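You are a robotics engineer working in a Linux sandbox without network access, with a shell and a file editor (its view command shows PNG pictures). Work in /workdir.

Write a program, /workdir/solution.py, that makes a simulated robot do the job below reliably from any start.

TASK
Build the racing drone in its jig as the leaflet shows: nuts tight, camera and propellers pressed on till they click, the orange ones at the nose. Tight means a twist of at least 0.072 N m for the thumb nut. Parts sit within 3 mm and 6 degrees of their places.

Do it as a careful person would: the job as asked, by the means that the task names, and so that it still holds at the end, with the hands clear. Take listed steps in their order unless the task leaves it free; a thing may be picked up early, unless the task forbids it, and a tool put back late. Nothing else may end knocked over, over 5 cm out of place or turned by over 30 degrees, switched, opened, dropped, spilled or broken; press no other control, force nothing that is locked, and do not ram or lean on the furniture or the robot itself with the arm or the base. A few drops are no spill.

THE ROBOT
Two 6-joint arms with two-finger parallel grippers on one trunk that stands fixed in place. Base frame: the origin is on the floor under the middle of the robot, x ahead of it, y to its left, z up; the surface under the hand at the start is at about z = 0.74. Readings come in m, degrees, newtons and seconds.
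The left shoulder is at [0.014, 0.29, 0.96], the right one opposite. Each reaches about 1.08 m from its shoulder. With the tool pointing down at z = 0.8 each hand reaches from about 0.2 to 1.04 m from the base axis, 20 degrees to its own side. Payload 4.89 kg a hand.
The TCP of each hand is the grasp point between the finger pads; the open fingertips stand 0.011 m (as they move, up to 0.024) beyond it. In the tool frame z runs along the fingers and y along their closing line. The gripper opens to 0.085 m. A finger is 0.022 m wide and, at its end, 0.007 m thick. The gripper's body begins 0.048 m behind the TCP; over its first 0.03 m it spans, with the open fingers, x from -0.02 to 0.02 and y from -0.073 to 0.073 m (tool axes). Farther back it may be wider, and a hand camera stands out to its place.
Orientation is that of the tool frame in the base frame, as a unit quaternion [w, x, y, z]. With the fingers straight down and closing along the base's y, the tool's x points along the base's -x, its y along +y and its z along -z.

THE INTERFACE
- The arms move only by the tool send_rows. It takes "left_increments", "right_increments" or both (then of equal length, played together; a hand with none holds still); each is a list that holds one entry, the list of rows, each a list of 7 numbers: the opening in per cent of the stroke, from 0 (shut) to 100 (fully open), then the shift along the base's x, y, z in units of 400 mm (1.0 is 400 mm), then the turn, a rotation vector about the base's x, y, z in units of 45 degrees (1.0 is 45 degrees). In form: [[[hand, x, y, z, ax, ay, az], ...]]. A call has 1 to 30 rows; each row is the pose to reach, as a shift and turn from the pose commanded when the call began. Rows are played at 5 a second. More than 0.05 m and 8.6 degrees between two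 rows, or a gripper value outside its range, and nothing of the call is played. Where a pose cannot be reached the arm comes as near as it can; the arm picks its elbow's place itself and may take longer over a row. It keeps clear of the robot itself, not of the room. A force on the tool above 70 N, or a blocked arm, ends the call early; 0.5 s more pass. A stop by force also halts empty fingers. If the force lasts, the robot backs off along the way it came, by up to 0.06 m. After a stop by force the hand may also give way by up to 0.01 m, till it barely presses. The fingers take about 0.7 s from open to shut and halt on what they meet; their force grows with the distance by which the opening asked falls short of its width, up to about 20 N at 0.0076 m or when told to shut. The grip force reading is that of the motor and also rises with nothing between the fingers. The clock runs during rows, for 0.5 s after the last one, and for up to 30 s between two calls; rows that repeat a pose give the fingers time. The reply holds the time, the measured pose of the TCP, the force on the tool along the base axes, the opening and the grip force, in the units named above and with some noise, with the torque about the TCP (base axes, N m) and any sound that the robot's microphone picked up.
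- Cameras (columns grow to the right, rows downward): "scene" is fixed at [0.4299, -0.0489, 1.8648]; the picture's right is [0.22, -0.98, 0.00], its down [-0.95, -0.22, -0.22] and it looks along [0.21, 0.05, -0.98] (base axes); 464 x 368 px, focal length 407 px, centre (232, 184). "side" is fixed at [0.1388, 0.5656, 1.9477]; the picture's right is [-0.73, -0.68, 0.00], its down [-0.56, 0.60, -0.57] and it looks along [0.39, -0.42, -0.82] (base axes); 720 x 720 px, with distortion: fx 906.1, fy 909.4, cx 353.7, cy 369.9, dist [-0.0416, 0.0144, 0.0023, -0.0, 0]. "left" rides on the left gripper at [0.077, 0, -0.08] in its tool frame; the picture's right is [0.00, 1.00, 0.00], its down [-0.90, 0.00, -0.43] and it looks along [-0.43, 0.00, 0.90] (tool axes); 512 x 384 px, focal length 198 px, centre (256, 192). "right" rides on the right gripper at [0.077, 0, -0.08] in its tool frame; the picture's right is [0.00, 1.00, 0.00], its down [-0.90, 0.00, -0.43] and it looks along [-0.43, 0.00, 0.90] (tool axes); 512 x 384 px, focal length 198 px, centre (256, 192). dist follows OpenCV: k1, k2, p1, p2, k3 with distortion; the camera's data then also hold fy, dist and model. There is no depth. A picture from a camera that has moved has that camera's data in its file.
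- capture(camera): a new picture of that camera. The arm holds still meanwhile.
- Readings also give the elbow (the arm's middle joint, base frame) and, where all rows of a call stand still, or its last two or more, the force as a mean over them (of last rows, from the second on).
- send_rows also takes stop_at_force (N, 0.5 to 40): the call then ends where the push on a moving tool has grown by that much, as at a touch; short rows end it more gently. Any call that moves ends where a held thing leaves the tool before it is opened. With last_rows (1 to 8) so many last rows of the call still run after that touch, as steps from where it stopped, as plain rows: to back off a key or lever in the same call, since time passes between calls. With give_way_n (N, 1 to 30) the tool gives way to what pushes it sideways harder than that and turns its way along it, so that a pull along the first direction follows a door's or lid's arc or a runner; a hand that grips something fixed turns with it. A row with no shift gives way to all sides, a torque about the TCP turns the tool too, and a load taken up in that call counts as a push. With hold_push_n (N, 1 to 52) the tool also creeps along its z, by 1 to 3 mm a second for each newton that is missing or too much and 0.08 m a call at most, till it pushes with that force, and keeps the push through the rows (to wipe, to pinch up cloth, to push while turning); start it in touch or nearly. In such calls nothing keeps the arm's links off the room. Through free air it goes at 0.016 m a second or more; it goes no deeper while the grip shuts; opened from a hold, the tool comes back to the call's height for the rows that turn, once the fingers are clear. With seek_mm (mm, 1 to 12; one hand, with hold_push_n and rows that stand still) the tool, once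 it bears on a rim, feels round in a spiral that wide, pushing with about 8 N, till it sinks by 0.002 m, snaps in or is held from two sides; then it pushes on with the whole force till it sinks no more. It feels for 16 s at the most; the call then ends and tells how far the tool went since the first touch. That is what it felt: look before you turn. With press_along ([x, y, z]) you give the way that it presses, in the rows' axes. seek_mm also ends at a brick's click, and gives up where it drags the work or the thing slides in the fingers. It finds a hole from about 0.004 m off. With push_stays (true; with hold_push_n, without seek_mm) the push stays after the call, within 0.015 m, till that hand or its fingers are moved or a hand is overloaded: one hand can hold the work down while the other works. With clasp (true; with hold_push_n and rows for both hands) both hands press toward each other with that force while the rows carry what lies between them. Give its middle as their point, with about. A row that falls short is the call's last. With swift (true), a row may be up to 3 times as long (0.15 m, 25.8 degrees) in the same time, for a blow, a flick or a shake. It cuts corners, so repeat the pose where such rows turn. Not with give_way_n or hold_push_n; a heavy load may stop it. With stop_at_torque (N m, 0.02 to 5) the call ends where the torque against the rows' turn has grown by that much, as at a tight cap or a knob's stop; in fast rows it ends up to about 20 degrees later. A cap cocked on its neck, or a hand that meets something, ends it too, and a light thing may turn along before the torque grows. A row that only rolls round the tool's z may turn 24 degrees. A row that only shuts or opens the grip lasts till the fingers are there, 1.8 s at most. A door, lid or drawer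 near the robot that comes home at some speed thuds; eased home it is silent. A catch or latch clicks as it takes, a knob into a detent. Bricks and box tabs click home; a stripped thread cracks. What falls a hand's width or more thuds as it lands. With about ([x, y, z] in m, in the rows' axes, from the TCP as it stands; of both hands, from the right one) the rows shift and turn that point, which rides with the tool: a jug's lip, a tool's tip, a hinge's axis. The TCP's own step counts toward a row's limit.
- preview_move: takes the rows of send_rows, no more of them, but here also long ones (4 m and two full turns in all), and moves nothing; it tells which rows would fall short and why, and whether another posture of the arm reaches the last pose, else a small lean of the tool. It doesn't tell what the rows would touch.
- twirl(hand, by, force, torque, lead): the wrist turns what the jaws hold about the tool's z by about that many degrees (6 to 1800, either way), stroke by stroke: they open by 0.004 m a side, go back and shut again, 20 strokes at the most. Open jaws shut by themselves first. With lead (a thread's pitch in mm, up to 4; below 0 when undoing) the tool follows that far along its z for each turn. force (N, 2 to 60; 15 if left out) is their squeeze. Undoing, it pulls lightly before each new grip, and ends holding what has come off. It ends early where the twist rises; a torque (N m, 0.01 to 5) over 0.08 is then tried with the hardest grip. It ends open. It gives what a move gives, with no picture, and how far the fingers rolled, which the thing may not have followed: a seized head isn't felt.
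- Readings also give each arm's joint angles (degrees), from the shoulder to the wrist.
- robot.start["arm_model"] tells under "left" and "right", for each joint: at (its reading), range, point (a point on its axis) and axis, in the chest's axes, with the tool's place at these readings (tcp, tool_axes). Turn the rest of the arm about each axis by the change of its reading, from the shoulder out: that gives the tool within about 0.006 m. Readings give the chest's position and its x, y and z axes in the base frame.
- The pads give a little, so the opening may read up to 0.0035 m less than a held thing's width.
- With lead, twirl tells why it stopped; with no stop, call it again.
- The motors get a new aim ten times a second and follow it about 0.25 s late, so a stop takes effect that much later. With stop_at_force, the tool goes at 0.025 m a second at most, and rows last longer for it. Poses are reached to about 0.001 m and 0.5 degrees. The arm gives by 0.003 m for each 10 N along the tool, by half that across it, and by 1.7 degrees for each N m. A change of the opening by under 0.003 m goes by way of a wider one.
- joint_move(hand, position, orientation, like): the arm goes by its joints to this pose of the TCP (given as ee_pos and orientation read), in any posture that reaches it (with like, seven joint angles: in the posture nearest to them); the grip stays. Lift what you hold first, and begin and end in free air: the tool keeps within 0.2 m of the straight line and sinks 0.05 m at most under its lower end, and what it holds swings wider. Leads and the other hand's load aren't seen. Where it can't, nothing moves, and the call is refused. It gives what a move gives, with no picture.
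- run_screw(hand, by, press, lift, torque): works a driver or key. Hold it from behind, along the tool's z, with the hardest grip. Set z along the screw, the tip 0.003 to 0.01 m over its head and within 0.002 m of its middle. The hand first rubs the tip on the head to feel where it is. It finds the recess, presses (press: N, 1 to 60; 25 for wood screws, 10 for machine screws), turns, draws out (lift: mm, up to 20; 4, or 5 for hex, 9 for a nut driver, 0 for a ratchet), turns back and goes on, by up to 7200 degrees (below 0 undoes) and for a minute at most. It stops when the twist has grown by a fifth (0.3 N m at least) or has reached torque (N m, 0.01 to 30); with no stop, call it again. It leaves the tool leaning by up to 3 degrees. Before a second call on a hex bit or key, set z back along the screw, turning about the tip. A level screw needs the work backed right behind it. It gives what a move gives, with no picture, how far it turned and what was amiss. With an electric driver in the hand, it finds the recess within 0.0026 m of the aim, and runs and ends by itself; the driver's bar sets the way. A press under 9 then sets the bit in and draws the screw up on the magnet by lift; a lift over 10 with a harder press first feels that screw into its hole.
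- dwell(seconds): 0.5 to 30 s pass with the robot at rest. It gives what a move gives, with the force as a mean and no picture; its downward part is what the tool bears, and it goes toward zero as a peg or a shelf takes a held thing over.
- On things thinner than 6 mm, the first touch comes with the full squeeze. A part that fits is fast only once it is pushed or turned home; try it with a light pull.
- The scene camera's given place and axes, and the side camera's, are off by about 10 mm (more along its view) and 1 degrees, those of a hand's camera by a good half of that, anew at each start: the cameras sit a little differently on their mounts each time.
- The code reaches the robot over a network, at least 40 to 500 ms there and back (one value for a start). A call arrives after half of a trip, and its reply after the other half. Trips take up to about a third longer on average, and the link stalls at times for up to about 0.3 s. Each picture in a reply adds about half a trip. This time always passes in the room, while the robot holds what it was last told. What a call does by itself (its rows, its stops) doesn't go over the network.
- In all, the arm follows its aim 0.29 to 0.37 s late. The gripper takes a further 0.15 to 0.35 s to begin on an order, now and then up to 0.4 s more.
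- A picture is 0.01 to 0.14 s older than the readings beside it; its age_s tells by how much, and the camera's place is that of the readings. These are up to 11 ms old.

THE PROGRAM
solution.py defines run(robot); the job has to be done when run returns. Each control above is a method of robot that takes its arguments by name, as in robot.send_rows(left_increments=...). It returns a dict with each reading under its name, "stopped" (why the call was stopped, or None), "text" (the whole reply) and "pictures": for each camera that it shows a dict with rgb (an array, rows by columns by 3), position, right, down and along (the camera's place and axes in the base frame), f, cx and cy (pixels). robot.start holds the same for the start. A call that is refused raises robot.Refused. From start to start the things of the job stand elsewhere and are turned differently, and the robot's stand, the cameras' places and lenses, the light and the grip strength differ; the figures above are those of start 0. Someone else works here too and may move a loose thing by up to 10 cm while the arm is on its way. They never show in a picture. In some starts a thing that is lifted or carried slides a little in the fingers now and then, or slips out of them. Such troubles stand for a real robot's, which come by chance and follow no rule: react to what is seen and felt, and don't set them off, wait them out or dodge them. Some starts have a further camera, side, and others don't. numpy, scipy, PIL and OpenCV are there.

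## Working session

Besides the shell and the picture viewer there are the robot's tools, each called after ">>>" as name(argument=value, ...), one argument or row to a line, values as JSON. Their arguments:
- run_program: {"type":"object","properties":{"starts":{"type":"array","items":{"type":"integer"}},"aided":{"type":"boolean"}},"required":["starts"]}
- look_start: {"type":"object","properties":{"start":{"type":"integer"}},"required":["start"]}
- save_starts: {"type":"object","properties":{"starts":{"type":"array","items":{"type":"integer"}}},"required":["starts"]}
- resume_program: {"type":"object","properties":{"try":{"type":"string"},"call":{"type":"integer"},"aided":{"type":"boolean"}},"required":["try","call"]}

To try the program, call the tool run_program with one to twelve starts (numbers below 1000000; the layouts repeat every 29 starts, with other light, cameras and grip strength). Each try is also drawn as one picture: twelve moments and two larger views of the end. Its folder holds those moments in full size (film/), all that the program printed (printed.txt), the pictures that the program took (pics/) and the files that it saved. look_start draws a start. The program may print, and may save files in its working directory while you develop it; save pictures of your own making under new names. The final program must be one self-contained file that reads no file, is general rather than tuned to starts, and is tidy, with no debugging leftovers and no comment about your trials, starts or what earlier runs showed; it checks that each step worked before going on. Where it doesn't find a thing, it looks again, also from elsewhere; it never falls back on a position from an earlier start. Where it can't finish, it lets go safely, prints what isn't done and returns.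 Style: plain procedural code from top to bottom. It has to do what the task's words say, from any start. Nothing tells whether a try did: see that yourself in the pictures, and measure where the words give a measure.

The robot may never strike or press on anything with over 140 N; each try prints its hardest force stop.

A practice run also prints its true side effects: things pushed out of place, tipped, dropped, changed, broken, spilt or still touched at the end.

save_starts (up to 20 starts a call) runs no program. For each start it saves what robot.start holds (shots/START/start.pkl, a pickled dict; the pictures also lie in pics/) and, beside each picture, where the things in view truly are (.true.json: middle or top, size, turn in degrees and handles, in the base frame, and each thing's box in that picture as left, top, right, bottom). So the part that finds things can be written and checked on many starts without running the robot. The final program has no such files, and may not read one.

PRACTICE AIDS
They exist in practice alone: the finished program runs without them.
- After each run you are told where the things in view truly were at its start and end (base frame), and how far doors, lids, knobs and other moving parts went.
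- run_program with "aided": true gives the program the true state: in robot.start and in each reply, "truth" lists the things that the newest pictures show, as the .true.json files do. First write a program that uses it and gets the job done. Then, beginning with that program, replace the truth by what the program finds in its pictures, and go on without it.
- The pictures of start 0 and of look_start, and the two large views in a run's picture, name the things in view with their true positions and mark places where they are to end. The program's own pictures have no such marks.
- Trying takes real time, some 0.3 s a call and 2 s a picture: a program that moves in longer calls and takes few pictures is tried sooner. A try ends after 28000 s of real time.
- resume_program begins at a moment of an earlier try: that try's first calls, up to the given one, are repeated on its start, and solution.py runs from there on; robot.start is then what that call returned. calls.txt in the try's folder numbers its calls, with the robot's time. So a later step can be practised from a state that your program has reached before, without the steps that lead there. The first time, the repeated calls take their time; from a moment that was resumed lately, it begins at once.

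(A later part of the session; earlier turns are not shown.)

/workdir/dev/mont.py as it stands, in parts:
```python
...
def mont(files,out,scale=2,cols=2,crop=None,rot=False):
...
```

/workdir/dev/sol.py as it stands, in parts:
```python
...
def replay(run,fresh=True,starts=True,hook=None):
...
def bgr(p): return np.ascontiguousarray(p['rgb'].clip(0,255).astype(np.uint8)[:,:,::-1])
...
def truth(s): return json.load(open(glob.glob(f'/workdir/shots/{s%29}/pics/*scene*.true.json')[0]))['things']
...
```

```bash
cd /workdir; cat runs/011_start4/out.txt | cut -c1-200 | grep -v "  load\|hover\|settled\|at grip" | sed -n '/built 6/,$p'
```

```text
CHECKPOINT 201 built 6 cpu 20
MOVE camera left final 13 [ 832.81  399.99  740.   -150.76] tool -150.7602250047306 [-0.  0.] -> [666.13  20.19 764.5   -0.17] -0.1744959199389757 [-0. -0.]
  examine camera [0.87 0.41 0.52 0.48] [ 833.05  400.28  740.   -149.33] 0.83 moved [0.16 0.4  0.  ]
  examine camera [0.85 0.47 0.57 0.56] [ 833.05  400.17  740.   -149.05] 0.85 moved [-0.02 -0.09  0.  ]
  #209 t=330.2 shut: err [-0.25  0.13 -0.49] F [ 0.1  0.  -0.1] gap 19.4
  #221 t=348.7 touch 0.5 side [-0.77 -0.59]: err [0. 0. 0.] F [ 0.  -0.1  0.9] gap 19.4 heard: snap stopped in row 5 (left hand): the force on the tool changed by as much as was asked; the commanded p
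  #222 t=349.9 press 0.5: err [0. 0. 0.] F [0.4 0.4 0.5] gap 19.4 stopped in row 3 (left hand): the force on the tool changed by as much as was asked; the commanded pose now lies on the row's line, as
  #223 t=351.0 press 0.5: err [0. 0. 0.] F [-0.2 -0.6  0.8] gap 19.4 stopped in row 3 (left hand): the force on the tool changed by as much as was asked; the commanded pose now lies on the row's line,
  #224 t=352.1 press 0.5: err [0. 0. 0.] F [ 0.2 -0.3  1.7] gap 19.4 stopped in row 3 (left hand): the force on the tool changed by as much as was asked; the commanded pose now lies on the row's line,
  #225 t=353.3 press 0.5: err [0. 0. 0.] F [0.3 0.6 1.1] gap 19.4 stopped in row 3 (left hand): the force on the tool changed by as much as was asked; the commanded pose now lies on the row's line, as
  #226 t=354.6 eased 0.5: err [ 0.    0.   -0.31] F [ 0.2 -0.6 -0.3] gap 19.0
  seated [ 0.13 -0.28  0.   -0.46] 0.42 0.54
CHECKPOINT 229 built 7 cpu 21
MOVE standoff right final 11 [ 632.11 -121.83  739.8    -2.67] tool -2.667455968766552 [-0. -0.] -> [751.03  53.93 769.5   -0.17] -0.1744959199389757 [-0. -0.]
  examine standoff [0.86 0.86 0.86 0.86] [ 633.51 -120.15  739.8    -0.36] 0.87 moved [1.4  1.67 0.  ]
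  examine standoff [0.92 0.92 0.92 0.92] [ 633.62 -120.1   739.8    -0.08] 0.9 moved [0.11 0.05 0.  ]
  #239 t=376.5 shut: err [ 0.38 -0.5   0.2 ] F [-0.1  0.4  0.6] gap 11.5
  #250 t=393.1 touch 1.1 side [0.19 0.07]: err [0. 0. 0.] F [-0.6 -0.1  1.8] gap 11.0 stopped in row 15 (right hand): the force on the tool changed by as much as was asked; the commanded pose now lies
  seated [ 0.07 -0.23  0.   -0.03] 0.74 0.48
CHECKPOINT 253 built 8 cpu 24
MOVE standoff right final 11 [ 930.86 -298.25  739.8     9.17] tool -5.833772416203102 [-0. -0.] -> [683.03  54.14 769.5   14.83] -0.17449591993897315 [-0. -0.]
  examine standoff [0.82 0.82 0.82 0.82] [ 931.48 -298.27  739.8     7.93] 0.82 moved [ 0.62 -0.01  0.  ]
  examine standoff [0.85 0.85 0.85 0.85] [ 931.3  -298.13  739.8    -3.05] 0.86 moved [-0.17  0.13  0.  ]
  #262 t=411.1 shut: err [-0.2  -0.07 -0.5 ] F [ 0.7  0.  -0.4] gap 11.9
  #269 t=422.6 touch 1.0 side [0.74 0.16]: err [0. 0. 0.] F [0.9 0.4 0.1] gap 11.9 stopped in row 14 (right hand): the force on the tool changed by as much as was asked; the commanded pose now lies on
  seated [-0.13  0.69  0.    0.07] 0.53 0.56
CHECKPOINT 272 built 9 cpu 26
MOVE standoff right final 12 [ 931.7  -362.78  739.8    -9.25] tool 5.752956726600611 [ 0. -0.] -> [682.83 -13.86 769.5  -15.17] -0.17449591993897207 [-0. -0.]
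  examine standoff [0.82 0.82 0.82 0.82] [ 932.29 -362.55  739.8    -4.83] 0.83 moved [0.59 0.23 0.  ]
  examine standoff [0.9 0.9 0.9 0.9] [ 931.99 -362.45  739.8     1.33] 0.83 moved [-0.3  0.1  0. ]
  #280 t=439.4 shut: err [0.51 0.45 0.5 ] F [-0.1 -0.8  0.4] gap 12.2
  #291 t=456.8 touch 1.2 side [0.56 0.96]: err [0. 0. 0.] F [ 0.4 -0.1  1.8] gap 12.2 stopped in row 14 (right hand): the force on the tool changed by as much as was asked; the commanded pose now lies
  seated [-0.47 -0.18  0.    0.23] 0.61 0.45
CHECKPOINT 294 built 10 cpu 27
MOVE standoff right final 12 [741.4  -49.78 743.61  -1.06] tool 28.93681805661622 [ 0. -0.] -> [750.83 -14.07 769.5   -0.17] 29.825504080061023 [ 0. -0.]
  examine standoff [0.82 0.82 0.82 0.82] [742.29 -51.57 743.61   1.23] 0.83 moved [ 0.89 -1.79  0.  ]
  examine standoff [0.81 0.81 0.81 0.81] [744.01 -50.17 739.8    4.95] 0.83 moved [ 1.72  1.4  -3.81]
  no room
MOVE standoff right final 18 [744.01 -50.17 739.8    4.95] tool 64.9458249713524 [ 0. -0.] -> [750.83 -14.07 769.5   -0.17] 59.825504080061016 [ 0. -0.]
  examine standoff [0.8 0.8 0.8 0.8] [741.57 -48.66 739.8    3.69] 0.8 moved [-2.44  1.51  0.  ]
  examine standoff [0.82 0.82 0.82 0.82] [742.23 -48.06 739.8    2.8 ] 0.76 moved [0.66 0.6  0.  ]
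  no room
MOVE standoff right final 27 [742.23 -48.06 739.8    2.8 ] tool 47.8048139338683 [ 5.93 -5.37] -> [750.83 -14.07 769.5   -0.17] 44.825504080061016 [ 5.64 -5.67]
  examine standoff [0.82 0.82 0.82 0.82] [743.49 -49.13 739.8   14.7 ] 0.78 moved [ 1.26 -1.07  0.  ]
  examine standoff [0.77 0.77 0.77 0.77] [741.55 -50.58 744.8   14.97] 0.76 moved [-1.94 -1.44  5.  ]
  #313 t=487.4 shut: err [ 0.01  0.01 -0.49] F [-0.1  0.7  0.6] gap 11.7
  #324 t=501.4 touch 40.1 side [0.31 0.2 ]: err [0. 0. 0.] F [-0.1 -0.5  1. ] gap 11.7 stopped in row 4 (right hand): the force on the tool changed by as much as was asked; the commanded pose now lies
  #330 t=510.1 touch 40.1 side [0.61 0.1 ]: err [0. 0. 0.] F [ 0.4 -0.1  0.9] gap 11.7 stopped in row 3 (right hand): the force on the tool changed by as much as was asked; the commanded pose now lies
  #332 t=512.8 touch 40.2 side [ 0.11 -0.2 ]: err [0. 0. 0.] F [0.5 0.5 0.6] gap 11.7 stopped in row 3 (right hand): the force on the tool changed by as much as was asked; the commanded pose now lies 
  #338 t=521.6 touch 40.0 side [-0.79  0.6 ]: err [0. 0. 0.] F [-0.1 -0.2  1.3] gap 11.7 stopped in row 3 (right hand): the force on the tool changed by as much as was asked; the commanded pose now li
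  #341 t=525.8 touch 40.1 side [0.21 0.  ]: err [0. 0. 0.] F [ 0.2 -0.4  0.5] gap 11.7 stopped in row 3 (right hand): the force on the tool changed by as much as was asked; the commanded pose now lies
  seated [0. 0. 0. 0.] 0.0 -0.28
CHECKPOINT 344 built 11 cpu 32
MOVE top plate right final 6 [ 610.56 -367.3   740.    115.26] tool 25.255083777117736 [ 0. -0.] -> [716.93  20.03 799.5  179.83] 89.82550408006101 [ 0. -0.]
  examine top plate [ 0.73 -0.17  0.73 -0.17] [ 610.24 -367.82  740.    115.28] 0.67 moved [-0.32 -0.52  0.  ]
  examine top plate [-0.6 -0.6 -0.6 -0.6] [ 610.23 -367.82  740.    115.28] 0.01 moved [-0. -0.  0.]
MOVE top plate right final 3 [ 524.06 -350.99  740.    112.38] tool 22.375873856703798 [ 0. -0.] -> [716.93  20.03 799.5  179.83] 89.82550408006101 [ 0. -0.]
  examine top plate [ 0.73 -0.13  0.73 -0.13] [ 523.51 -350.91  740.    112.95] 0.7 moved [-0.55  0.08  0.  ]
  examine top plate [0.7  0.02 0.7  0.02] [ 523.65 -350.8   740.    112.92] 0.69 moved [0.14 0.11 0.  ]
  #357 t=547.6 shut: err [-0.15 -0.5  -0.14] F [-0.6  0.   1.2] gap 40.2
  #368 t=563.7 touch 1.7 side [0.77 0.1 ]: err [0. 0. 0.] F [-0.9  0.5  0.1] gap 40.2 stopped in row 7 (right hand): the force on the tool changed by as much as was asked; the commanded pose now lies 
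  #374 t=572.4 touch 1.6 side [0.07 0.1 ]: err [0. 0. 0.] F [-3.7 -2.1 -0.8] gap 40.2 stopped in row 3 (right hand): the force on the tool changed by as much as was asked; the commanded pose now lies 
  #379 t=579.8 touch 1.4 side [ 0.17 -0.2 ]: err [0. 0. 0.] F [ 1.4 -0.1  0.2] gap 40.2 stopped in row 4 (right hand): the force on the tool changed by as much as was asked; the commanded pose now lie
  seated [ 1.   -0.1   0.   -0.41] 0.49 0.48
CHECKPOINT 382 built 12 cpu 34
MOVE nut right final 11 [ 868.   -314.09  739.3     1.19] tool 91.1920532542764 [0. 0.] -> [751.03  53.93 802.5   -0.17] 89.82550408006102 [ 0. -0.]
  examine nut [0.34 0.34 0.34 0.34] [ 867.49 -312.36  739.3     0.93] 0.31 moved [-0.51  1.72  0.  ]
  examine nut [0.73 0.73 0.73 0.73] [ 867.11 -312.45  739.3     0.89] 0.52 moved [-0.38 -0.09  0.  ]
  #390 t=596.1 shut: err [-0.21  0.65 -0.57] F [ 0.  -0.2  0.8] gap 13.7
  #398 t=606.9 touch 7.0 side [-0.13  0.31]: err [0. 0. 0.] F [-0.3 -0.8 -3.4] gap 13.7 stopped in row 4 (right hand): the force on the tool changed by as much as was asked; the commanded pose now lie
  #399 t=628.5 twirl 7.7: err [0. 0. 0.] F [-0.3 -0.4  0.6] gap 0.0 fingers rolled: 220.0 strokes: 2 stopped: the grip shut on nothing
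  seated [ 0.17 -0.32  0.   -0.03] 0.14 -0.3
CHECKPOINT 403 built 13 cpu 36
MOVE nut right final 12 [ 816.14 -333.27  739.3     3.13] tool 63.12623255172556 [ 0. -0.] -> [683.03  54.14 802.5   29.83] 89.82550408006102 [ 0. -0.]
  examine nut [0.78 0.78 0.78 0.78] [ 816.29 -332.58  739.3     4.13] 0.78 moved [0.15 0.69 0.  ]
  examine nut [0.85 0.85 0.85 0.85] [ 816.26 -332.66  739.3     3.45] 0.81 moved [-0.03 -0.08  0.  ]
  #411 t=644.9 shut: err [-0.16 -0.54 -0.57] F [ 0.2  0.3 -0.3] gap 14.3
  #421 t=659.1 touch 4.9 side [-0.13  0.12]: err [0. 0. 0.] F [1.1 0.6 2. ] gap 14.3 stopped in row 5 (right hand): the force on the tool changed by as much as was asked; the commanded pose now lies o
  #422 t=701.4 twirl 3.7: err [0. 0. 0.] F [-0.5  0.1  0.1] gap 22.1 fingers rolled: 720.0 strokes: 5
  #424 t=751.6 twirl 2.3: err [0. 0. 0.] F [ 0.3 -0.6  0.3] gap 22.4 fingers rolled: 720.0 strokes: 5
  #426 t=801.9 twirl 0.8: err [0. 0. 0.] F [ 0.7 -0.2  0. ] gap 22.0 fingers rolled: 720.0 strokes: 5
  #428 t=814.7 twirl 0.8: err [0. 0. 0.] F [ 0.1 -0.9  0.7] gap 22.0 fingers rolled: 1.0 strokes: 2 stopped: the twist at the wrist rose to the torque asked for
  seated [ 0.   -1.87  0.    0.11] 0.68 0.77
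CHECKPOINT 432 built 14 cpu 39
MOVE nut right final 11 [ 865.86 -361.83  739.3    -2.33] tool -107.32573366976573 [-0.  0.] -> [682.83 -13.86 802.5   -0.17] -105.17449591993896 [-0.  0.]
  examine nut [0.77 0.77 0.77 0.77] [ 865.99 -361.86  739.3    -2.75] 0.77 moved [ 0.13 -0.03  0.  ]
  examine nut [0.87 0.87 0.87 0.87] [ 865.73 -362.26  739.3    -1.12] 0.83 moved [-0.27 -0.39  0.  ]
  #441 t=832.9 shut: err [-0.33 -0.24 -0.27] F [-0.6  0.4  0.2] gap 14.6
  #452 t=848.1 touch 7.3 side [ 0.26 -0.83]: err [0. 0. 0.] F [-0.6 -0.2  0.5] gap 14.6 stopped in row 4 (right hand): the force on the tool changed by as much as was asked; the commanded pose now lie
  #453 t=899.2 twirl 7.3: err [0. 0. 0.] F [-0.9 -1.   0.5] gap 21.9 fingers rolled: 720.0 strokes: 5
  #455 t=950.4 twirl 5.8: err [0. 0. 0.] F [-0.7  0.1  0.1] gap 21.9 fingers rolled: 720.0 strokes: 5
  #457 t=1001.2 twirl 4.1: err [0. 0. 0.] F [ 0.3  0.1 -0.5] gap 21.9 fingers rolled: 720.0 strokes: 5
  #459 t=1025.0 twirl 3.9: err [0. 0. 0.] F [ 0.2 -0.1  0.5] gap 21.9 fingers rolled: 79.0 strokes: 3 stopped: the twist at the wrist rose to the torque asked for
  seated [ 1.48 -0.88  0.   -0.13] 0.77 0.8
CHECKPOINT 463 built 15 cpu 40
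MOVE nut right final 12 [ 925.55 -229.88  739.3    -4.92] tool 10.07535345847325 [ 0. -0.] -> [750.83 -14.07 802.5  -30.17] -15.174495919939007 [-0. -0.]
  examine nut [0.83 0.83 0.83 0.83] [ 926.11 -230.02  739.3    -5.4 ] 0.79 moved [ 0.56 -0.14  0.  ]
  examine nut [0.87 0.87 0.87 0.87] [ 925.62 -229.9   739.3    -6.16] 0.84 moved [-0.49  0.12  0.  ]
  #470 t=1039.3 shut: err [0.38 0.2  0.73] F [-0.3  1.1 -1. ] gap 14.8
  #481 t=1054.0 touch 8.4 side [0.68 0.17]: err [0. 0. 0.] F [0.2 0.2 0. ] gap 14.8 stopped in row 4 (right hand): the force on the tool changed by as much as was asked; the commanded pose now lies on
  #482 t=1105.7 twirl 7.0: err [0. 0. 0.] F [ 0.5  0.  -0.1] gap 22.9 fingers rolled: 720.0 strokes: 6
  #484 t=1158.0 twirl 5.3: err [0. 0. 0.] F [-0.2  0.   0.1] gap 23.3 fingers rolled: 720.0 strokes: 6
  #486 t=1210.8 twirl 3.7: err [0. 0. 0.] F [ 0.7  0.5 -1.3] gap 21.9 fingers rolled: 720.0 strokes: 6
  #488 t=1242.1 twirl 3.6: err [0. 0. 0.] F [-0.9  0.4 -0.7] gap 22.4 fingers rolled: 212.0 strokes: 4 stopped: the twist at the wrist rose to the torque asked for
  seated [0.36 0.07 0.   0.04] 0.91 0.88
CHECKPOINT 492 built 16 cpu 42
MOVE teal propeller right final 15 [ 745.9  -198.05  740.     88.95] tool -61.05356188445595 [7.   3.87] -> [805.59 108.15 789.5   44.83] -105.17449591993898 [ 7.72 -2.09]
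  examine teal propeller [ 0.78 -0.46  0.78 -0.46] [ 745.67 -198.66  740.     88.96] 0.8 moved [-0.23 -0.61  0.  ]
  examine teal propeller [ 0.78 -0.25  0.78 -0.25] [ 745.77 -198.06  740.     88.92] 0.78 moved [0.1  0.59 0.  ]
  #501 t=1258.8 shut: err [-0.34  0.2  -0.17] F [ 0.  -0.1  1. ] gap 14.6
  #512 t=1274.1 touch 0.7 side [-0.39  0.05]: err [0. 0. 0.] F [-1.1  0.9 -1.2] gap 14.6 heard: snap stopped in row 6 (right hand): the force on the tool changed by as much as was asked; the commanded
  #513 t=1275.4 press 0.6: err [0. 0. 0.] F [-1.7  0.1  1.9] gap 14.6 stopped in row 4 (right hand): the force on the tool changed by as much as was asked; the commanded pose now lies on the row's lin
  #514 t=1276.6 press 0.6: err [0. 0. 0.] F [-1.5 -0.5  1.7] gap 14.6 stopped in row 3 (right hand): the force on the tool changed by as much as was asked; the commanded pose now lies on the row's lin
  #515 t=1277.8 press 0.6: err [0. 0. 0.] F [-0.3 -0.6  1.5] gap 14.6 stopped in row 3 (right hand): the force on the tool changed by as much as was asked; the commanded pose now lies on the row's lin
  #516 t=1279.1 press 0.6: err [0. 0. 0.] F [-0.5 -1.1  1.1] gap 14.6 stopped in row 3 (right hand): the force on the tool changed by as much as was asked; the commanded pose now lies on the row's lin
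  #517 t=1280.4 eased 0.6: err [ 0.    0.   -0.31] F [-0.2 -0.5 -1.2] gap 14.6
  seated [ 0.03  1.    0.   -1.2 ] 0.87 0.68
CHECKPOINT 520 built 17 cpu 43
MOVE teal propeller right final 5 [ 708.26 -259.38  740.     88.05] tool -91.94554157034756 [-0.  0.] -> [805.05 -68.62 789.5  134.83] -45.17449591993899 [-0. -0.]
  examine teal propeller [ 0.98 -0.68  0.98 -0.68] [ 708.22 -259.81  740.     87.98] 0.98 moved [-0.04 -0.43  0.  ]
  examine teal propeller [ 0.99 -0.55  0.99 -0.55] [ 708.21 -259.86  740.     87.92] 1.0 moved [-0.01 -0.06  0.  ]
  #527 t=1294.3 shut: err [-0.31  0.46 -0.58] F [-0.5 -0.2  0.3] gap 14.9
  #536 t=1305.9 touch 7.8 side [1.07 0.5 ]: err [0. 0. 0.] F [ 0.2 -0.3 -0.3] gap 14.9 stopped in row 4 (right hand): the force on the tool changed by as much as was asked; the commanded pose now lies
  #542 t=1314.7 touch 8.4 side [ 0.87 -0.1 ]: err [0. 0. 0.] F [ 0.1  0.  -0.3] gap 14.9 stopped in row 3 (right hand): the force on the tool changed by as much as was asked; the commanded pose now li
  #545 t=1318.9 touch 9.5 side [-0.03 -0.2 ]: err [0. 0. 0.] F [0.8 0.  1.1] gap 14.9 stopped in row 3 (right hand): the force on the tool changed by as much as was asked; the commanded pose now lies 
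  #551 t=1327.8 touch 9.5 side [0.17 0.7 ]: err [0. 0. 0.] F [ 0.  -0.6  0.7] gap 14.9 stopped in row 3 (right hand): the force on the tool changed by as much as was asked; the commanded pose now lies
  #557 t=1336.6 touch 9.5 side [0.97 0.  ]: err [0. 0. 0.] F [-0.2  0.8  0.2] gap 14.9 stopped in row 3 (right hand): the force on the tool changed by as much as was asked; the commanded pose now lies
  #558 t=1338.3 press 0.8: err [0. 0. 0.] F [0.2 0.  1.7] gap 14.9 heard: snap stopped in row 5 (right hand): the force on the tool changed by as much as was asked; the commanded pose now lies on the 
  #559 t=1339.5 press 0.8: err [0. 0. 0.] F [0.8 0.4 1.7] gap 14.9 stopped in row 3 (right hand): the force on the tool changed by as much as was asked; the commanded pose now lies on the row's line, 
  #560 t=1340.7 press 0.8: err [0. 0. 0.] F [ 0.6 -0.2  1.8] gap 14.9 stopped in row 3 (right hand): the force on the tool changed by as much as was asked; the commanded pose now lies on the row's lin
  #561 t=1341.8 press 0.8: err [0. 0. 0.] F [0.6 0.2 1.4] gap 14.9 stopped in row 3 (right hand): the force on the tool changed by as much as was asked; the commanded pose now lies on the row's line, 
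  #562 t=1343.2 eased 0.8: err [ 0.   0.  -0.4] F [0.1 0.  0.4] gap 14.9
  seated [-0.06  0.92  0.   -0.14] 0.78 0.89
CHECKPOINT 565 built 18 cpu 44
MOVE orange propeller right final 4 [ 598.37 -267.19  740.      8.65] tool -51.35064113546064 [-0. -0.] -> [628.81 108.69 789.5  -45.17] -105.17449591993899 [-0.  0.]
  examine orange propeller [ 0.58 -0.61  0.58 -0.61] [ 598.05 -267.33  740.      8.58] 0.57 moved [-0.32 -0.13  0.  ]
  examine orange propeller [ 0.63 -0.41  0.63 -0.41] [ 598.14 -267.28  740.      8.54] 0.6 moved [0.1  0.05 0.  ]
  #572 t=1357.2 shut: err [ 0.36 -0.02 -0.18] F [-0.5 -0.5 -0.9] gap 14.7
  #583 t=1373.0 touch 0.6 side [0.25 0.34]: err [0. 0. 0.] F [1.  0.6 0.7] gap 14.7 heard: snap stopped in row 6 (right hand): the force on the tool changed by as much as was asked; the commanded pose
  #584 t=1374.3 press 0.6: err [0. 0. 0.] F [ 0.5 -0.3 -0.2] gap 14.7 stopped in row 3 (right hand): the force on the tool changed by as much as was asked; the commanded pose now lies on the row's lin
  #585 t=1375.5 press 0.6: err [0. 0. 0.] F [ 1.3 -0.9  1.1] gap 14.7 stopped in row 3 (right hand): the force on the tool changed by as much as was asked; the commanded pose now lies on the row's lin
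  #586 t=1376.6 press 0.6: err [0. 0. 0.] F [0.3 0.1 0.4] gap 14.7 stopped in row 3 (right hand): the force on the tool changed by as much as was asked; the commanded pose now lies on the row's line, 
  #587 t=1377.8 press 0.6: err [0. 0. 0.] F [-0.1 -0.1  0.5] gap 14.7 stopped in row 3 (right hand): the force on the tool changed by as much as was asked; the commanded pose now lies on the row's lin
  #588 t=1379.1 eased 0.6: err [ 0.    0.   -0.14] F [ 0.1 -0.8  0.4] gap 14.7
  seated [-0.7   0.23  0.    0.3 ] 0.84 0.78
CHECKPOINT 591 built 19 cpu 46
MOVE orange propeller right final 3 [ 512.71 -174.66  740.     13.98] tool -106.02490374398766 [-0.  0.] -> [628.27 -68.08 789.5   44.83] -75.174495919939 [-0. -0.]
  examine orange propeller [ 0.93 -0.71  0.93 -0.71] [ 513.41 -174.29  740.     13.78] 0.92 moved [0.7  0.37 0.  ]
  examine orange propeller [ 0.72 -0.49  0.72 -0.49] [ 513.28 -174.17  740.     13.78] 0.82 moved [-0.13  0.12  0.  ]
  #599 t=1394.4 shut: err [ 0.32 -0.13 -0.68] F [-0.2  0.5  0.2] gap 14.8
  #610 t=1409.1 touch 0.9 side [0.42 0.52]: err [0. 0. 0.] F [ 0.8  2.2 -1.2] gap 14.8 heard: snap stopped in row 6 (right hand): the force on the tool changed by as much as was asked; the commanded p
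  #611 t=1410.3 press 0.9: err [0. 0. 0.] F [0.6 0.4 1.1] gap 14.8 stopped in row 3 (right hand): the force on the tool changed by as much as was asked; the commanded pose now lies on the row's line, 
  #612 t=1411.4 press 0.9: err [0. 0. 0.] F [-0.2  0.4  1. ] gap 14.8 stopped in row 3 (right hand): the force on the tool changed by as much as was asked; the commanded pose now lies on the row's lin
  #613 t=1412.6 press 0.9: err [0. 0. 0.] F [ 0.4  0.8 -0.2] gap 14.8 stopped in row 3 (right hand): the force on the tool changed by as much as was asked; the commanded pose now lies on the row's lin
  #614 t=1413.8 press 0.9: err [0. 0. 0.] F [0.7 0.7 1.1] gap 14.8 stopped in row 3 (right hand): the force on the tool changed by as much as was asked; the commanded pose now lies on the row's line, 
  #615 t=1415.1 eased 0.9: err [-0.3  -0.2  -0.31] F [ 2.4  1.6 -0.8] gap 14.8
  seated [ 0.24 -0.38  0.   -0.17] 0.91 0.92
```

```bash
cd /workdir; cat dev/mont.py; ls runs/011_start4 | head -50; ls runs/011_start4/pics | wc -l; cat runs/011_start4/printed.txt | cut -c1-250 | head -60; python3 - <<'E'
import sys; sys.path.insert(0,'dev')
from sol import *
for t in truth(4): print(t)
E
```

```text
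import cv2,sys,numpy as np
def mont(files,out,scale=2,cols=2,crop=None,rot=False):
    ims=[]
    for f in files:
        im=cv2.imread(f) if isinstance(f,str) else f
        if crop: im=im[crop[1]:crop[3],crop[0]:crop[2]]
        if rot: im=im[::-1,::-1]
        im=cv2.resize(im,None,fx=scale,fy=scale,interpolation=cv2.INTER_CUBIC)
        if isinstance(f,str): cv2.putText(im,f.split('/')[-1][:-4],(3,14),0,0.5,(0,255,255),1)
        ims.append(im)
    H=max(i.shape[0] for i in ims);W=max(i.shape[1] for i in ims)
    ims=[cv2.copyMakeBorder(i,0,H-i.shape[0],0,W-i.shape[1],cv2.BORDER_CONSTANT) for i in ims]
    while len(ims)%cols: ims.append(np.zeros_like(ims[0]))
    cv2.imwrite(out,np.vstack([np.hstack(ims[i:i+cols]) for i in range(0,len(ims),cols)]))
if __name__=='__main__':
    import argparse
    a=argparse.ArgumentParser();a.add_argument('f',nargs='+');a.add_argument('-o',default='/workdir/tmp/a.png');a.add_argument('-s',type=float,default=2);a.add_argument('-c',type=int,default=2);a.add_argument('--crop');a.add_argument('-r',action='store_true')
    a=a.parse_args();mont(a.f,a.o,a.s,a.c,[int(x) for x in a.crop.split(',')] if a.crop else None,a.r)
calls.txt
ck113.pkl
ck134.pkl
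ck160.pkl
ck201.pkl
ck229.pkl
ck253.pkl
ck272.pkl
ck294.pkl
ck344.pkl
ck382.pkl
ck403.pkl
ck432.pkl
ck463.pkl
ck492.pkl
ck51.pkl
ck520.pkl
ck565.pkl
ck591.pkl
ck72.pkl
ck91.pkl
film
film.png
log.pkl
out.txt
pics
printed.txt
solution.py
292
real 3543 cpu 47   seated [ 0.24 -0.38  0.   -0.17] 0.91 0.92

{'name': 'motor arm', 'centre': [0.934, 0.402, 0.757], 'size': [0.126, 0.031, 0.034], 'yaw': 33.0, 'tilt': 0, 'foot_top_z': [0.74, 0.774], 'box': [267, 267, 277, 310]}
{'name': 'motor arm', 'centre': [0.837, 0.215, 0.757], 'size': [0.126, 0.031, 0.034], 'yaw': 76.0, 'tilt': 0, 'foot_top_z': [0.74, 0.774], 'box': [223, 213, 253, 245]}
{'name': 'motor arm', 'centre': [0.567, 0.302, 0.757], 'size': [0.126, 0.031, 0.034], 'yaw': 105.0, 'tilt': 0, 'foot_top_z': [0.74, 0.774], 'box': [285, 165, 324, 182]}
{'name': 'motor arm', 'centre': [0.88, 0.039, 0.757], 'size': [0.126, 0.031, 0.034], 'yaw': 75.0, 'tilt': 0, 'foot_top_z': [0.74, 0.774], 'box': [170, 195, 199, 226]}
{'name': 'speed controller', 'centre': [0.721, 0.397, 0.744], 'size': [0.042, 0.062, 0.009], 'yaw': 7.0, 'tilt': 0, 'foot_top_z': [0.74, 0.749], 'box': [294, 219, 315, 236]}
{'name': 'flight controller', 'centre': [0.831, 0.461, 0.744], 'size': [0.038, 0.038, 0.009], 'yaw': 45.0, 'tilt': 0, 'foot_top_z': [0.74, 0.749], 'box': [297, 263, 312, 277]}
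{'name': 'standoff', 'centre': [0.74, -0.052, 0.763], 'size': [0.012, 0.012, 0.03], 'yaw': -156.0, 'tilt': 0, 'foot_top_z': [0.748, 0.778]}
{'name': 'standoff', 'centre': [0.931, -0.362, 0.755], 'size': [0.012, 0.012, 0.03], 'yaw': 65.0, 'tilt': 0, 'foot_top_z': [0.74, 0.77]}
{'name': 'standoff', 'centre': [0.931, -0.298, 0.755], 'size': [0.012, 0.012, 0.03], 'yaw': -26.0, 'tilt': 0, 'foot_top_z': [0.74, 0.77]}
{'name': 'standoff', 'centre': [0.633, -0.12, 0.755], 'size': [0.012, 0.012, 0.03], 'yaw': 165.0, 'tilt': 0, 'foot_top_z': [0.74, 0.77]}
{'name': 'top plate', 'centre': [0.611, -0.368, 0.745], 'size': [0.083, 0.096, 0.01], 'yaw': 25.0, 'tilt': 0, 'foot_top_z': [0.74, 0.75], 'box': [115, 66, 144, 92]}
{'name': 'push-on propeller', 'centre': [0.513, -0.174, 0.748], 'size': [0.127, 0.016, 0.017], 'yaw': -166.0, 'tilt': 0, 'foot_top_z': [0.74, 0.757], 'box': [185, 68, 199, 102]}
{'name': 'push-on propeller', 'centre': [0.746, -0.198, 0.748], 'size': [0.127, 0.016, 0.017], 'yaw': -91.0, 'tilt': 0, 'foot_top_z': [0.74, 0.757], 'box': [132, 127, 163, 148]}
{'name': 'push-on propeller', 'centre': [0.598, -0.267, 0.748], 'size': [0.127, 0.016, 0.017], 'yaw': 9.0, 'tilt': 0, 'foot_top_z': [0.74, 0.757], 'box': [147, 75, 164, 108]}
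{'name': 'push-on propeller', 'centre': [0.708, -0.259, 0.748], 'size': [0.127, 0.016, 0.017], 'yaw': -92.0, 'tilt': 0, 'foot_top_z': [0.74, 0.757], 'box': [123, 108, 154, 130]}
{'name': 'thumb nut', 'centre': [0.925, -0.23, 0.745], 'size': [0.015, 0.015, 0.01], 'yaw': -74.0, 'tilt': 0, 'foot_top_z': [0.74, 0.75]}
```

```bash
cd /workdir; grep -n "" runs/011_start0/out.txt | sed -n '/built 12/,/built 16/p' | cut -c1-200 | grep -v "hover\|at grip\|settled"; sed -n '/built 12/,/built 16/p' runs/011_start4/out.txt | grep "load"
```

```text
191:CHECKPOINT 325 built 12 cpu 29
192:MOVE nut right final 11 [ 876.51 -365.99  739.3     2.42] tool -87.58178964397453 [-0. -0.] -> [800.98   3.92 802.5   -0.2 ] -90.19979512934975 [-0.  0.]
193:  examine nut [0.79 0.79 0.79 0.79] [ 876.57 -365.25  739.3     3.65] 0.75 moved [0.06 0.74 0.  ]
194:  examine nut [0.88 0.88 0.88 0.88] [ 876.42 -365.22  739.3     5.44] 0.8 moved [-0.15  0.03  0.  ]
196:  #332 t=558.9 shut: err [0.08 0.12 0.03] F [ 0.  -0.6  0.5] gap 14.0
197:  load [ 0.23 -0.02  0.  ] [ 0. -0. -0.] 1.0 0.8
198:  load [ 0.24 -0.02 -0.02] [0. 0. 0.] 1.0 0.8
200:  load [ 0.29 -0.    0.  ] [-0.  0.  0.] 0.75 0.85
201:  load [ 0.04 -0.01  0.32] [-0.    0.11  0.  ] 0.62 0.85
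203:  #340 t=570.6 touch 4.6 side [-0.28 -0.23]: err [0. 0. 0.] F [-0.6 -1.1  0.8] gap 14.0 stopped in row 5 (right hand): the force on the tool changed by as much as was asked; the commanded pose now
204:  #341 t=621.1 twirl 3.4: err [0. 0. 0.] F [ 0.3  0.6 -0.6] gap 22.2 fingers rolled: 720.0 strokes: 5
205:  #343 t=672.2 twirl 1.9: err [0. 0. 0.] F [-0.1 -0.3 -0.7] gap 22.2 fingers rolled: 720.0 strokes: 5
206:  #345 t=723.0 twirl 1.3: err [0. 0. 0.] F [ 0.5 -0.7  0.3] gap 22.2 fingers rolled: 720.0 strokes: 5
207:  #347 t=744.5 twirl 1.2: err [0. 0. 0.] F [ 0.  -1.1 -0.9] gap 22.2 fingers rolled: 16.0 strokes: 2 stopped: the twist at the wrist rose to the torque asked for
208:  seated [0.43 0.83 0.   0.01] 0.82 0.72
209:CHECKPOINT 351 built 13 cpu 31
210:MOVE nut right final 12 [ 852.11 -414.46  739.3     4.36] tool 79.36283290372874 [ 0. -0.] -> [732.98   4.16 802.5   14.8 ] 89.80020487065026 [ 0. -0.]
211:  examine nut [0.36 0.36 0.36 0.36] [ 853.08 -413.05  739.3     2.35] 0.36 moved [0.97 1.41 0.  ]
212:  examine nut [0.82 0.82 0.82 0.82] [ 852.93 -413.25  739.3     0.37] 0.57 moved [-0.15 -0.2   0.  ]
214:  #358 t=759.7 shut: err [-0.13  0.05 -0.27] F [-0.5 -0.1  0.8] gap 14.3
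215:  load [ 0.63 -0.04  0.  ] [-0.  0.  0.] 1.0 0.72
216:  load [ 0.58 -0.04  0.07] [-0.   -0.05 -0.  ] 1.0 0.72
218:  load [ 0.66 -0.03  0.  ] [-0. -0.  0.] 1.0 0.48
219:  load [ 0.91 -0.02 -0.37] [ 0.   -0.07 -0.  ] 1.0 0.47
221:  #365 t=769.8 touch 9.8 side [-0.48  0.23]: err [0. 0. 0.] F [ 0.4 -0.9  1.5] gap 14.3 stopped in row 4 (right hand): the force on the tool changed by as much as was asked; the commanded pose now
222:  #366 t=812.7 twirl 9.3: err [0. 0. 0.] F [1.3 0.1 0.1] gap 22.6 fingers rolled: 720.0 strokes: 5
223:  #368 t=869.0 twirl 7.4: err [0. 0. 0.] F [-0.6 -0.1 -0.3] gap 22.6 fingers rolled: 720.0 strokes: 5
224:  #370 t=925.6 twirl 6.6: err [0. 0. 0.] F [-0.6 -0.8  0.5] gap 22.6 fingers rolled: 720.0 strokes: 5
225:  #372 t=959.7 twirl 6.2: err [0. 0. 0.] F [-0.4 -0.1  0.7] gap 22.6 fingers rolled: 221.0 strokes: 4 stopped: the twist at the wrist rose to the torque asked for
226:  seated [ 0.58  0.61  0.   -0.13] 0.82 0.88
227:CHECKPOINT 376 built 14 cpu 33
228:MOVE nut right aside 17 [ 971.61 -272.3   739.3    -4.61] tool 40.391189380724235 [ 7.78 -9.14] -> [620. -90. 740.   0.] 44.99999999999999 [ 8.49 -8.49]
229:  examine nut [0.8 0.8 0.8 0.8] [ 971.77 -271.02  739.3    -4.8 ] 0.81 moved [0.17 1.28 0.  ]
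230:  examine nut [0.88 0.88 0.88 0.88] [ 971.65 -271.37  739.3    -4.46] 0.84 moved [-0.12 -0.35  0.  ]
232:  #383 t=976.4 shut: err [ 0.39  0.62 -0.12] F [ 0.2 -0.4 -0.2] gap 14.0
233:  #386 t=983.5 put down: err [0. 0. 0.] F [0.1 0.2 0.2] gap 14.0 stopped in row 6 (right hand): the force on the tool changed by as much as was asked; the commanded pose now lies on the row's line
234:MOVE nut right final 9 [620. -90. 740.   0.] tool 29.999999999999996 [ 0. -0.] -> [732.74 -63.84 802.5   -0.2 ] 29.80020487065026 [ 0. -0.]
235:  examine nut [0.78 0.78 0.78 0.78] [620.   -90.77 739.3   -2.2 ] 0.77 moved [-0.   -0.77 -0.7 ]
236:  examine nut [0.79 0.79 0.79 0.79] [619.8  -90.95 739.3   -1.9 ] 0.77 moved [-0.2  -0.18  0.  ]
238:  #395 t=997.4 shut: err [-0.1  -0.45 -0.17] F [ 0.4  0.4 -0.7] gap 14.7
239:  load [0.13 0.04 0.  ] [-0.  0. -0.] 1.0 0.71
240:  load [ 0.21  0.04 -0.11] [-0.  -0.1 -0. ] 1.0 0.71
242:  load [ 0.44 -0.01 -0.  ] [ 0. -0. -0.] 0.8 0.87
243:  load [ 0.32 -0.02  0.16] [-0.    0.25  0.  ] 0.8 0.87
245:  #403 t=1007.8 touch 4.5 side [0.32 0.49]: err [0. 0. 0.] F [0.8 0.8 0.4] gap 14.7 stopped in row 5 (right hand): the force on the tool changed by as much as was asked; the commanded pose now lie
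246:  #404 t=1058.9 twirl 3.6: err [0. 0. 0.] F [ 0.8 -0.1  0.9] gap 22.8 fingers rolled: 720.0 strokes: 6
247:  #406 t=1111.2 twirl 2.8: err [0. 0. 0.] F [-0.5 -0.4  0.7] gap 23.2 fingers rolled: 720.0 strokes: 6
248:  #408 t=1171.9 twirl 1.9: err [0. 0. 0.] F [-0.3 -0.1  0.3] gap 22.5 fingers rolled: 720.0 strokes: 7
249:  #410 t=1184.7 twirl 1.9: err [0. 0. 0.] F [ 0.6 -0.1 -0.4] gap 22.5 fingers rolled: 1.0 strokes: 2 stopped: the twist at the wrist rose to the torque asked for
250:  seated [ 0.63 -0.44  0.   -0.11] 0.68 0.84
251:CHECKPOINT 414 built 15 cpu 36
252:MOVE nut right aside 18 [ 975.13 -372.28  739.3     7.62] tool 22.61503438333565 [  4.61 -11.08] -> [ 620. -114.  740.    0.] 14.999999999999998 [  3.11 -11.59]
253:  examine nut [0.78 0.78 0.78 0.78] [ 975.66 -371.27  739.3     7.97] 0.76 moved [0.53 1.01 0.  ]
254:  examine nut [0.86 0.86 0.86 0.86] [ 975.56 -371.37  739.3     7.58] 0.81 moved [-0.1 -0.1  0. ]
256:  #421 t=1201.2 shut: err [-0.43  0.14  0.38] F [ 0.   1.2 -1.3] gap 13.9
257:  #424 t=1208.5 put down: err [0. 0. 0.] F [ 0.  -0.2  0.5] gap 13.9 stopped in row 6 (right hand): the force on the tool changed by as much as was asked; the commanded pose now lies on the row's 
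258:MOVE nut right final 9 [ 620. -114.  740.    0.] tool 0.0 [ 0. -0.] -> [800.74 -64.08 802.5  -15.2 ] -15.199795129349733 [-0. -0.]
259:  examine nut [0.79 0.79 0.79 0.79] [ 619.82 -114.31  739.3     0.53] 0.81 moved [-0.18 -0.31 -0.7 ]
260:  examine nut [0.88 0.88 0.88 0.88] [ 619.89 -114.39  739.3     1.44] 0.83 moved [ 0.07 -0.07  0.  ]
262:  #433 t=1222.4 shut: err [-0.59  0.49  0.23] F [ 0.2 -0.2  0.3] gap 14.7
263:  load [ 0.02  0.02 -0.  ] [-0. -0. -0.] 1.0 0.76
264:  load [-0.01  0.02  0.05] [ 0.   -0.22 -0.  ] 1.0 0.76
266:  load [-0.07  0.14 -0.  ] [ 0. -0. -0.] 0.82 0.86
267:  load [-0.1   0.14  0.05] [-0.01 -0.1  -0.  ] 0.82 0.86
269:  #440 t=1231.6 touch 4.7 side [ 0.22 -0.17]: err [0. 0. 0.] F [0.2 0.  1.1] gap 14.7 stopped in row 5 (right hand): the force on the tool changed by as much as was asked; the commanded pose now l
270:  #441 t=1284.0 twirl 3.5: err [0. 0. 0.] F [-0.3 -0.1 -0.1] gap 23.2 fingers rolled: 720.0 strokes: 6
271:  #443 t=1336.0 twirl 2.2: err [0. 0. 0.] F [-0.7  0.  -0.1] gap 22.4 fingers rolled: 720.0 strokes: 6
272:  #445 t=1396.8 twirl 1.4: err [0. 0. 0.] F [-0.2  0.6 -0.2] gap 22.4 fingers rolled: 680.0 strokes: 7 stopped: the twist at the wrist rose to the torque asked for
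273:  seated [ 0.17  0.19  0.   -0.05] 0.82 0.85
274:CHECKPOINT 449 built 16 cpu 39
  load [ 0.42 -0.    0.  ] [ 0. -0.  0.] 0.88 0.67
  load [0.11 0.01 0.47] [0.   0.02 0.  ] 0.88 0.68
  load [ 0.1   0.01 -0.  ] [-0.  0. -0.] 1.0 0.38
  load [ 0.59  0.02 -0.63] [-0.  -0.5  0. ] 1.0 0.38
  load [-0.66 -0.06  0.  ] [0. 0. 0.] 0.56 0.74
  load [-0.88 -0.06  0.46] [0.   0.67 0.  ] 0.89 0.73
  load [-0.98 -0.   -0.  ] [-0.  0.  0.] 1.0 0.37
  load [-0.24 -0.02 -1.05] [ 0.   -0.63  0.  ] 1.0 0.35
  load [0.01 0.01 0.  ] [0. 0. 0.] 0.6 0.74
  load [-0.47  0.08  0.84] [-0.    0.53  0.  ] 1.0 0.75
  load [ 0.8  -0.03 -0.  ] [-0. -0. -0.] 0.78 0.79
  load [ 0.48 -0.05  0.38] [-0.   -0.21 -0.  ] 0.78 0.79
  load [0.08 0.06 0.  ] [-0. -0.  0.] 0.55 0.83
  load [-0.51  0.11  1.16] [-0.    0.36  0.  ] 1.0 0.87
  load [ 1.04 -0.13  0.  ] [-0. -0. -0.] 0.6 0.84
  load [ 0.41 -0.14  0.72] [ 0.    0.05 -0.  ] 0.6 0.85
```

```bash
cd /workdir; ls -l --time-style=full-iso runs/011_start4/ck*.pkl | awk '{print $7,$9}' | sort | head -30; head -5 runs/011_start4/calls.txt; python3 - <<'E'
import sys; sys.path.insert(0,'dev')
from sol import *
for s in range(29):
    o=[(t['name'],t['centre'],t['tilt'],t['foot_top_z']) for t in truth(s) if abs(t['foot_top_z'][0]-0.74)>0.0015 or t['tilt']>2]
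    print(s,o)
E
```

```text
19:21:06.675727764 runs/011_start4/ck51.pkl
19:21:53.439475621 runs/011_start4/ck72.pkl
19:22:28.690617076 runs/011_start4/ck91.pkl
19:23:08.677453909 runs/011_start4/ck113.pkl
19:23:53.666531787 runs/011_start4/ck134.pkl
19:24:47.233421135 runs/011_start4/ck160.pkl
19:27:18.781841182 runs/011_start4/ck201.pkl
19:28:08.525464243 runs/011_start4/ck229.pkl
19:28:54.955397907 runs/011_start4/ck253.pkl
19:29:33.961225858 runs/011_start4/ck272.pkl
19:30:25.013468947 runs/011_start4/ck294.pkl
19:32:24.477254806 runs/011_start4/ck344.pkl
19:35:06.021478632 runs/011_start4/ck382.pkl
19:36:36.425205910 runs/011_start4/ck403.pkl
19:52:47.913515229 runs/011_start4/ck432.pkl
20:01:10.660427987 runs/011_start4/ck463.pkl
20:13:29.405120804 runs/011_start4/ck492.pkl
20:14:26.265037955 runs/011_start4/ck520.pkl
20:16:06.749563439 runs/011_start4/ck565.pkl
20:17:13.894070101 runs/011_start4/ck591.pkl
1 2.5 s send_rows
2 4.5 s send_rows
3 7.2 s send_rows
4 7.2 s capture
5 10.8 s send_rows
0 []
1 [('standoff', [0.681, -0.179, 0.763], 0, [0.748, 0.778])]
2 []
3 [('standoff', [0.649, -0.35, 0.765], 0, [0.75, 0.78]), ('standoff', [0.653, -0.104, 0.746], 90, [0.738, 0.753])]
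4 [('standoff', [0.74, -0.052, 0.763], 0, [0.748, 0.778])]
5 []
6 [('standoff', [0.517, -0.051, 0.763], 0, [0.748, 0.778])]
7 [('standoff', [0.76, 0.08, 0.763], 0, [0.748, 0.778]), ('standoff', [0.651, -0.065, 0.763], 0, [0.748, 0.778])]
8 [('standoff', [0.688, -0.167, 0.763], 0, [0.748, 0.778])]
9 [('standoff', [0.88, -0.306, 0.765], 0, [0.75, 0.78])]
10 [('standoff', [0.594, 0.086, 0.763], 0, [0.748, 0.778])]
11 [('standoff', [0.719, -0.049, 0.763], 0, [0.748, 0.778]), ('standoff', [0.62, -0.055, 0.763], 0, [0.748, 0.778])]
12 [('standoff', [0.699, -0.01, 0.763], 0, [0.748, 0.778]), ('standoff', [0.592, 0.042, 0.763], 0, [0.748, 0.778])]
13 [('standoff', [0.632, -0.006, 0.763], 0, [0.748, 0.778]), ('standoff', [0.592, -0.483, 0.765], 0, [0.75, 0.78])]
14 [('standoff', [0.707, -0.063, 0.763], 0, [0.748, 0.778])]
15 [('standoff', [0.738, -0.064, 0.763], 0, [0.748, 0.778]), ('standoff', [0.623, -0.356, 0.758], 0, [0.743, 0.773])]
16 []
17 []
18 [('standoff', [0.707, -0.06, 0.763], 0, [0.748, 0.778])]
19 [('standoff', [0.869, -0.285, 0.765], 0, [0.75, 0.78]), ('standoff', [0.733, -0.05, 0.763], 0, [0.748, 0.778])]
20 [('standoff', [0.687, 0.124, 0.763], 0, [0.748, 0.778])]
21 [('standoff', [0.715, -0.006, 0.763], 0, [0.748, 0.778])]
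22 []
23 [('standoff', [0.826, -0.324, 0.746], 90, [0.738, 0.753]), ('standoff', [0.806, -0.051, 0.763], 0, [0.748, 0.778])]
24 [('standoff', [0.755, -0.372, 0.765], 0, [0.75, 0.78]), ('standoff', [0.683, -0.106, 0.763], 0, [0.748, 0.778])]
25 [('standoff', [0.769, 0.125, 0.763], 0, [0.748, 0.778])]
26 []
27 [('standoff', [0.702, 0.048, 0.763], 0, [0.748, 0.778])]
28 [('standoff', [0.785, 0.004, 0.764], 0, [0.749, 0.779])]
```

```bash
cd /workdir; python3 - <<'E'
import sys; sys.path.insert(0,'dev')
from sol import *
P=replay('011_start4')
sel=[p for p in P if 382<p['n']<=406]
print([(p['n'],p['tag']) for p in sel])
ims=[]
for p in sel[:8]:
    im=bgr(p); c=im[150:384,120:392] if p['tag'] and not p['tag'].startswith('A') else im[60:294,120:392]
    c=cv2.resize(c,None,fx=2,fy=2,interpolation=cv2.INTER_CUBIC); cv2.putText(c,f"{p['n']} {p['tag']}",(3,14),0,0.5,(0,255,255),1); ims.append(c)
mont(ims,'tmp/a.png',1,3)
E
```

```text
[(384, 'A nut'), (386, 'B nut'), (393, 'load nut'), (395, 'load nut'), (400, 'twirled'), (403, 'seated nut'), (405, 'A nut')]
```

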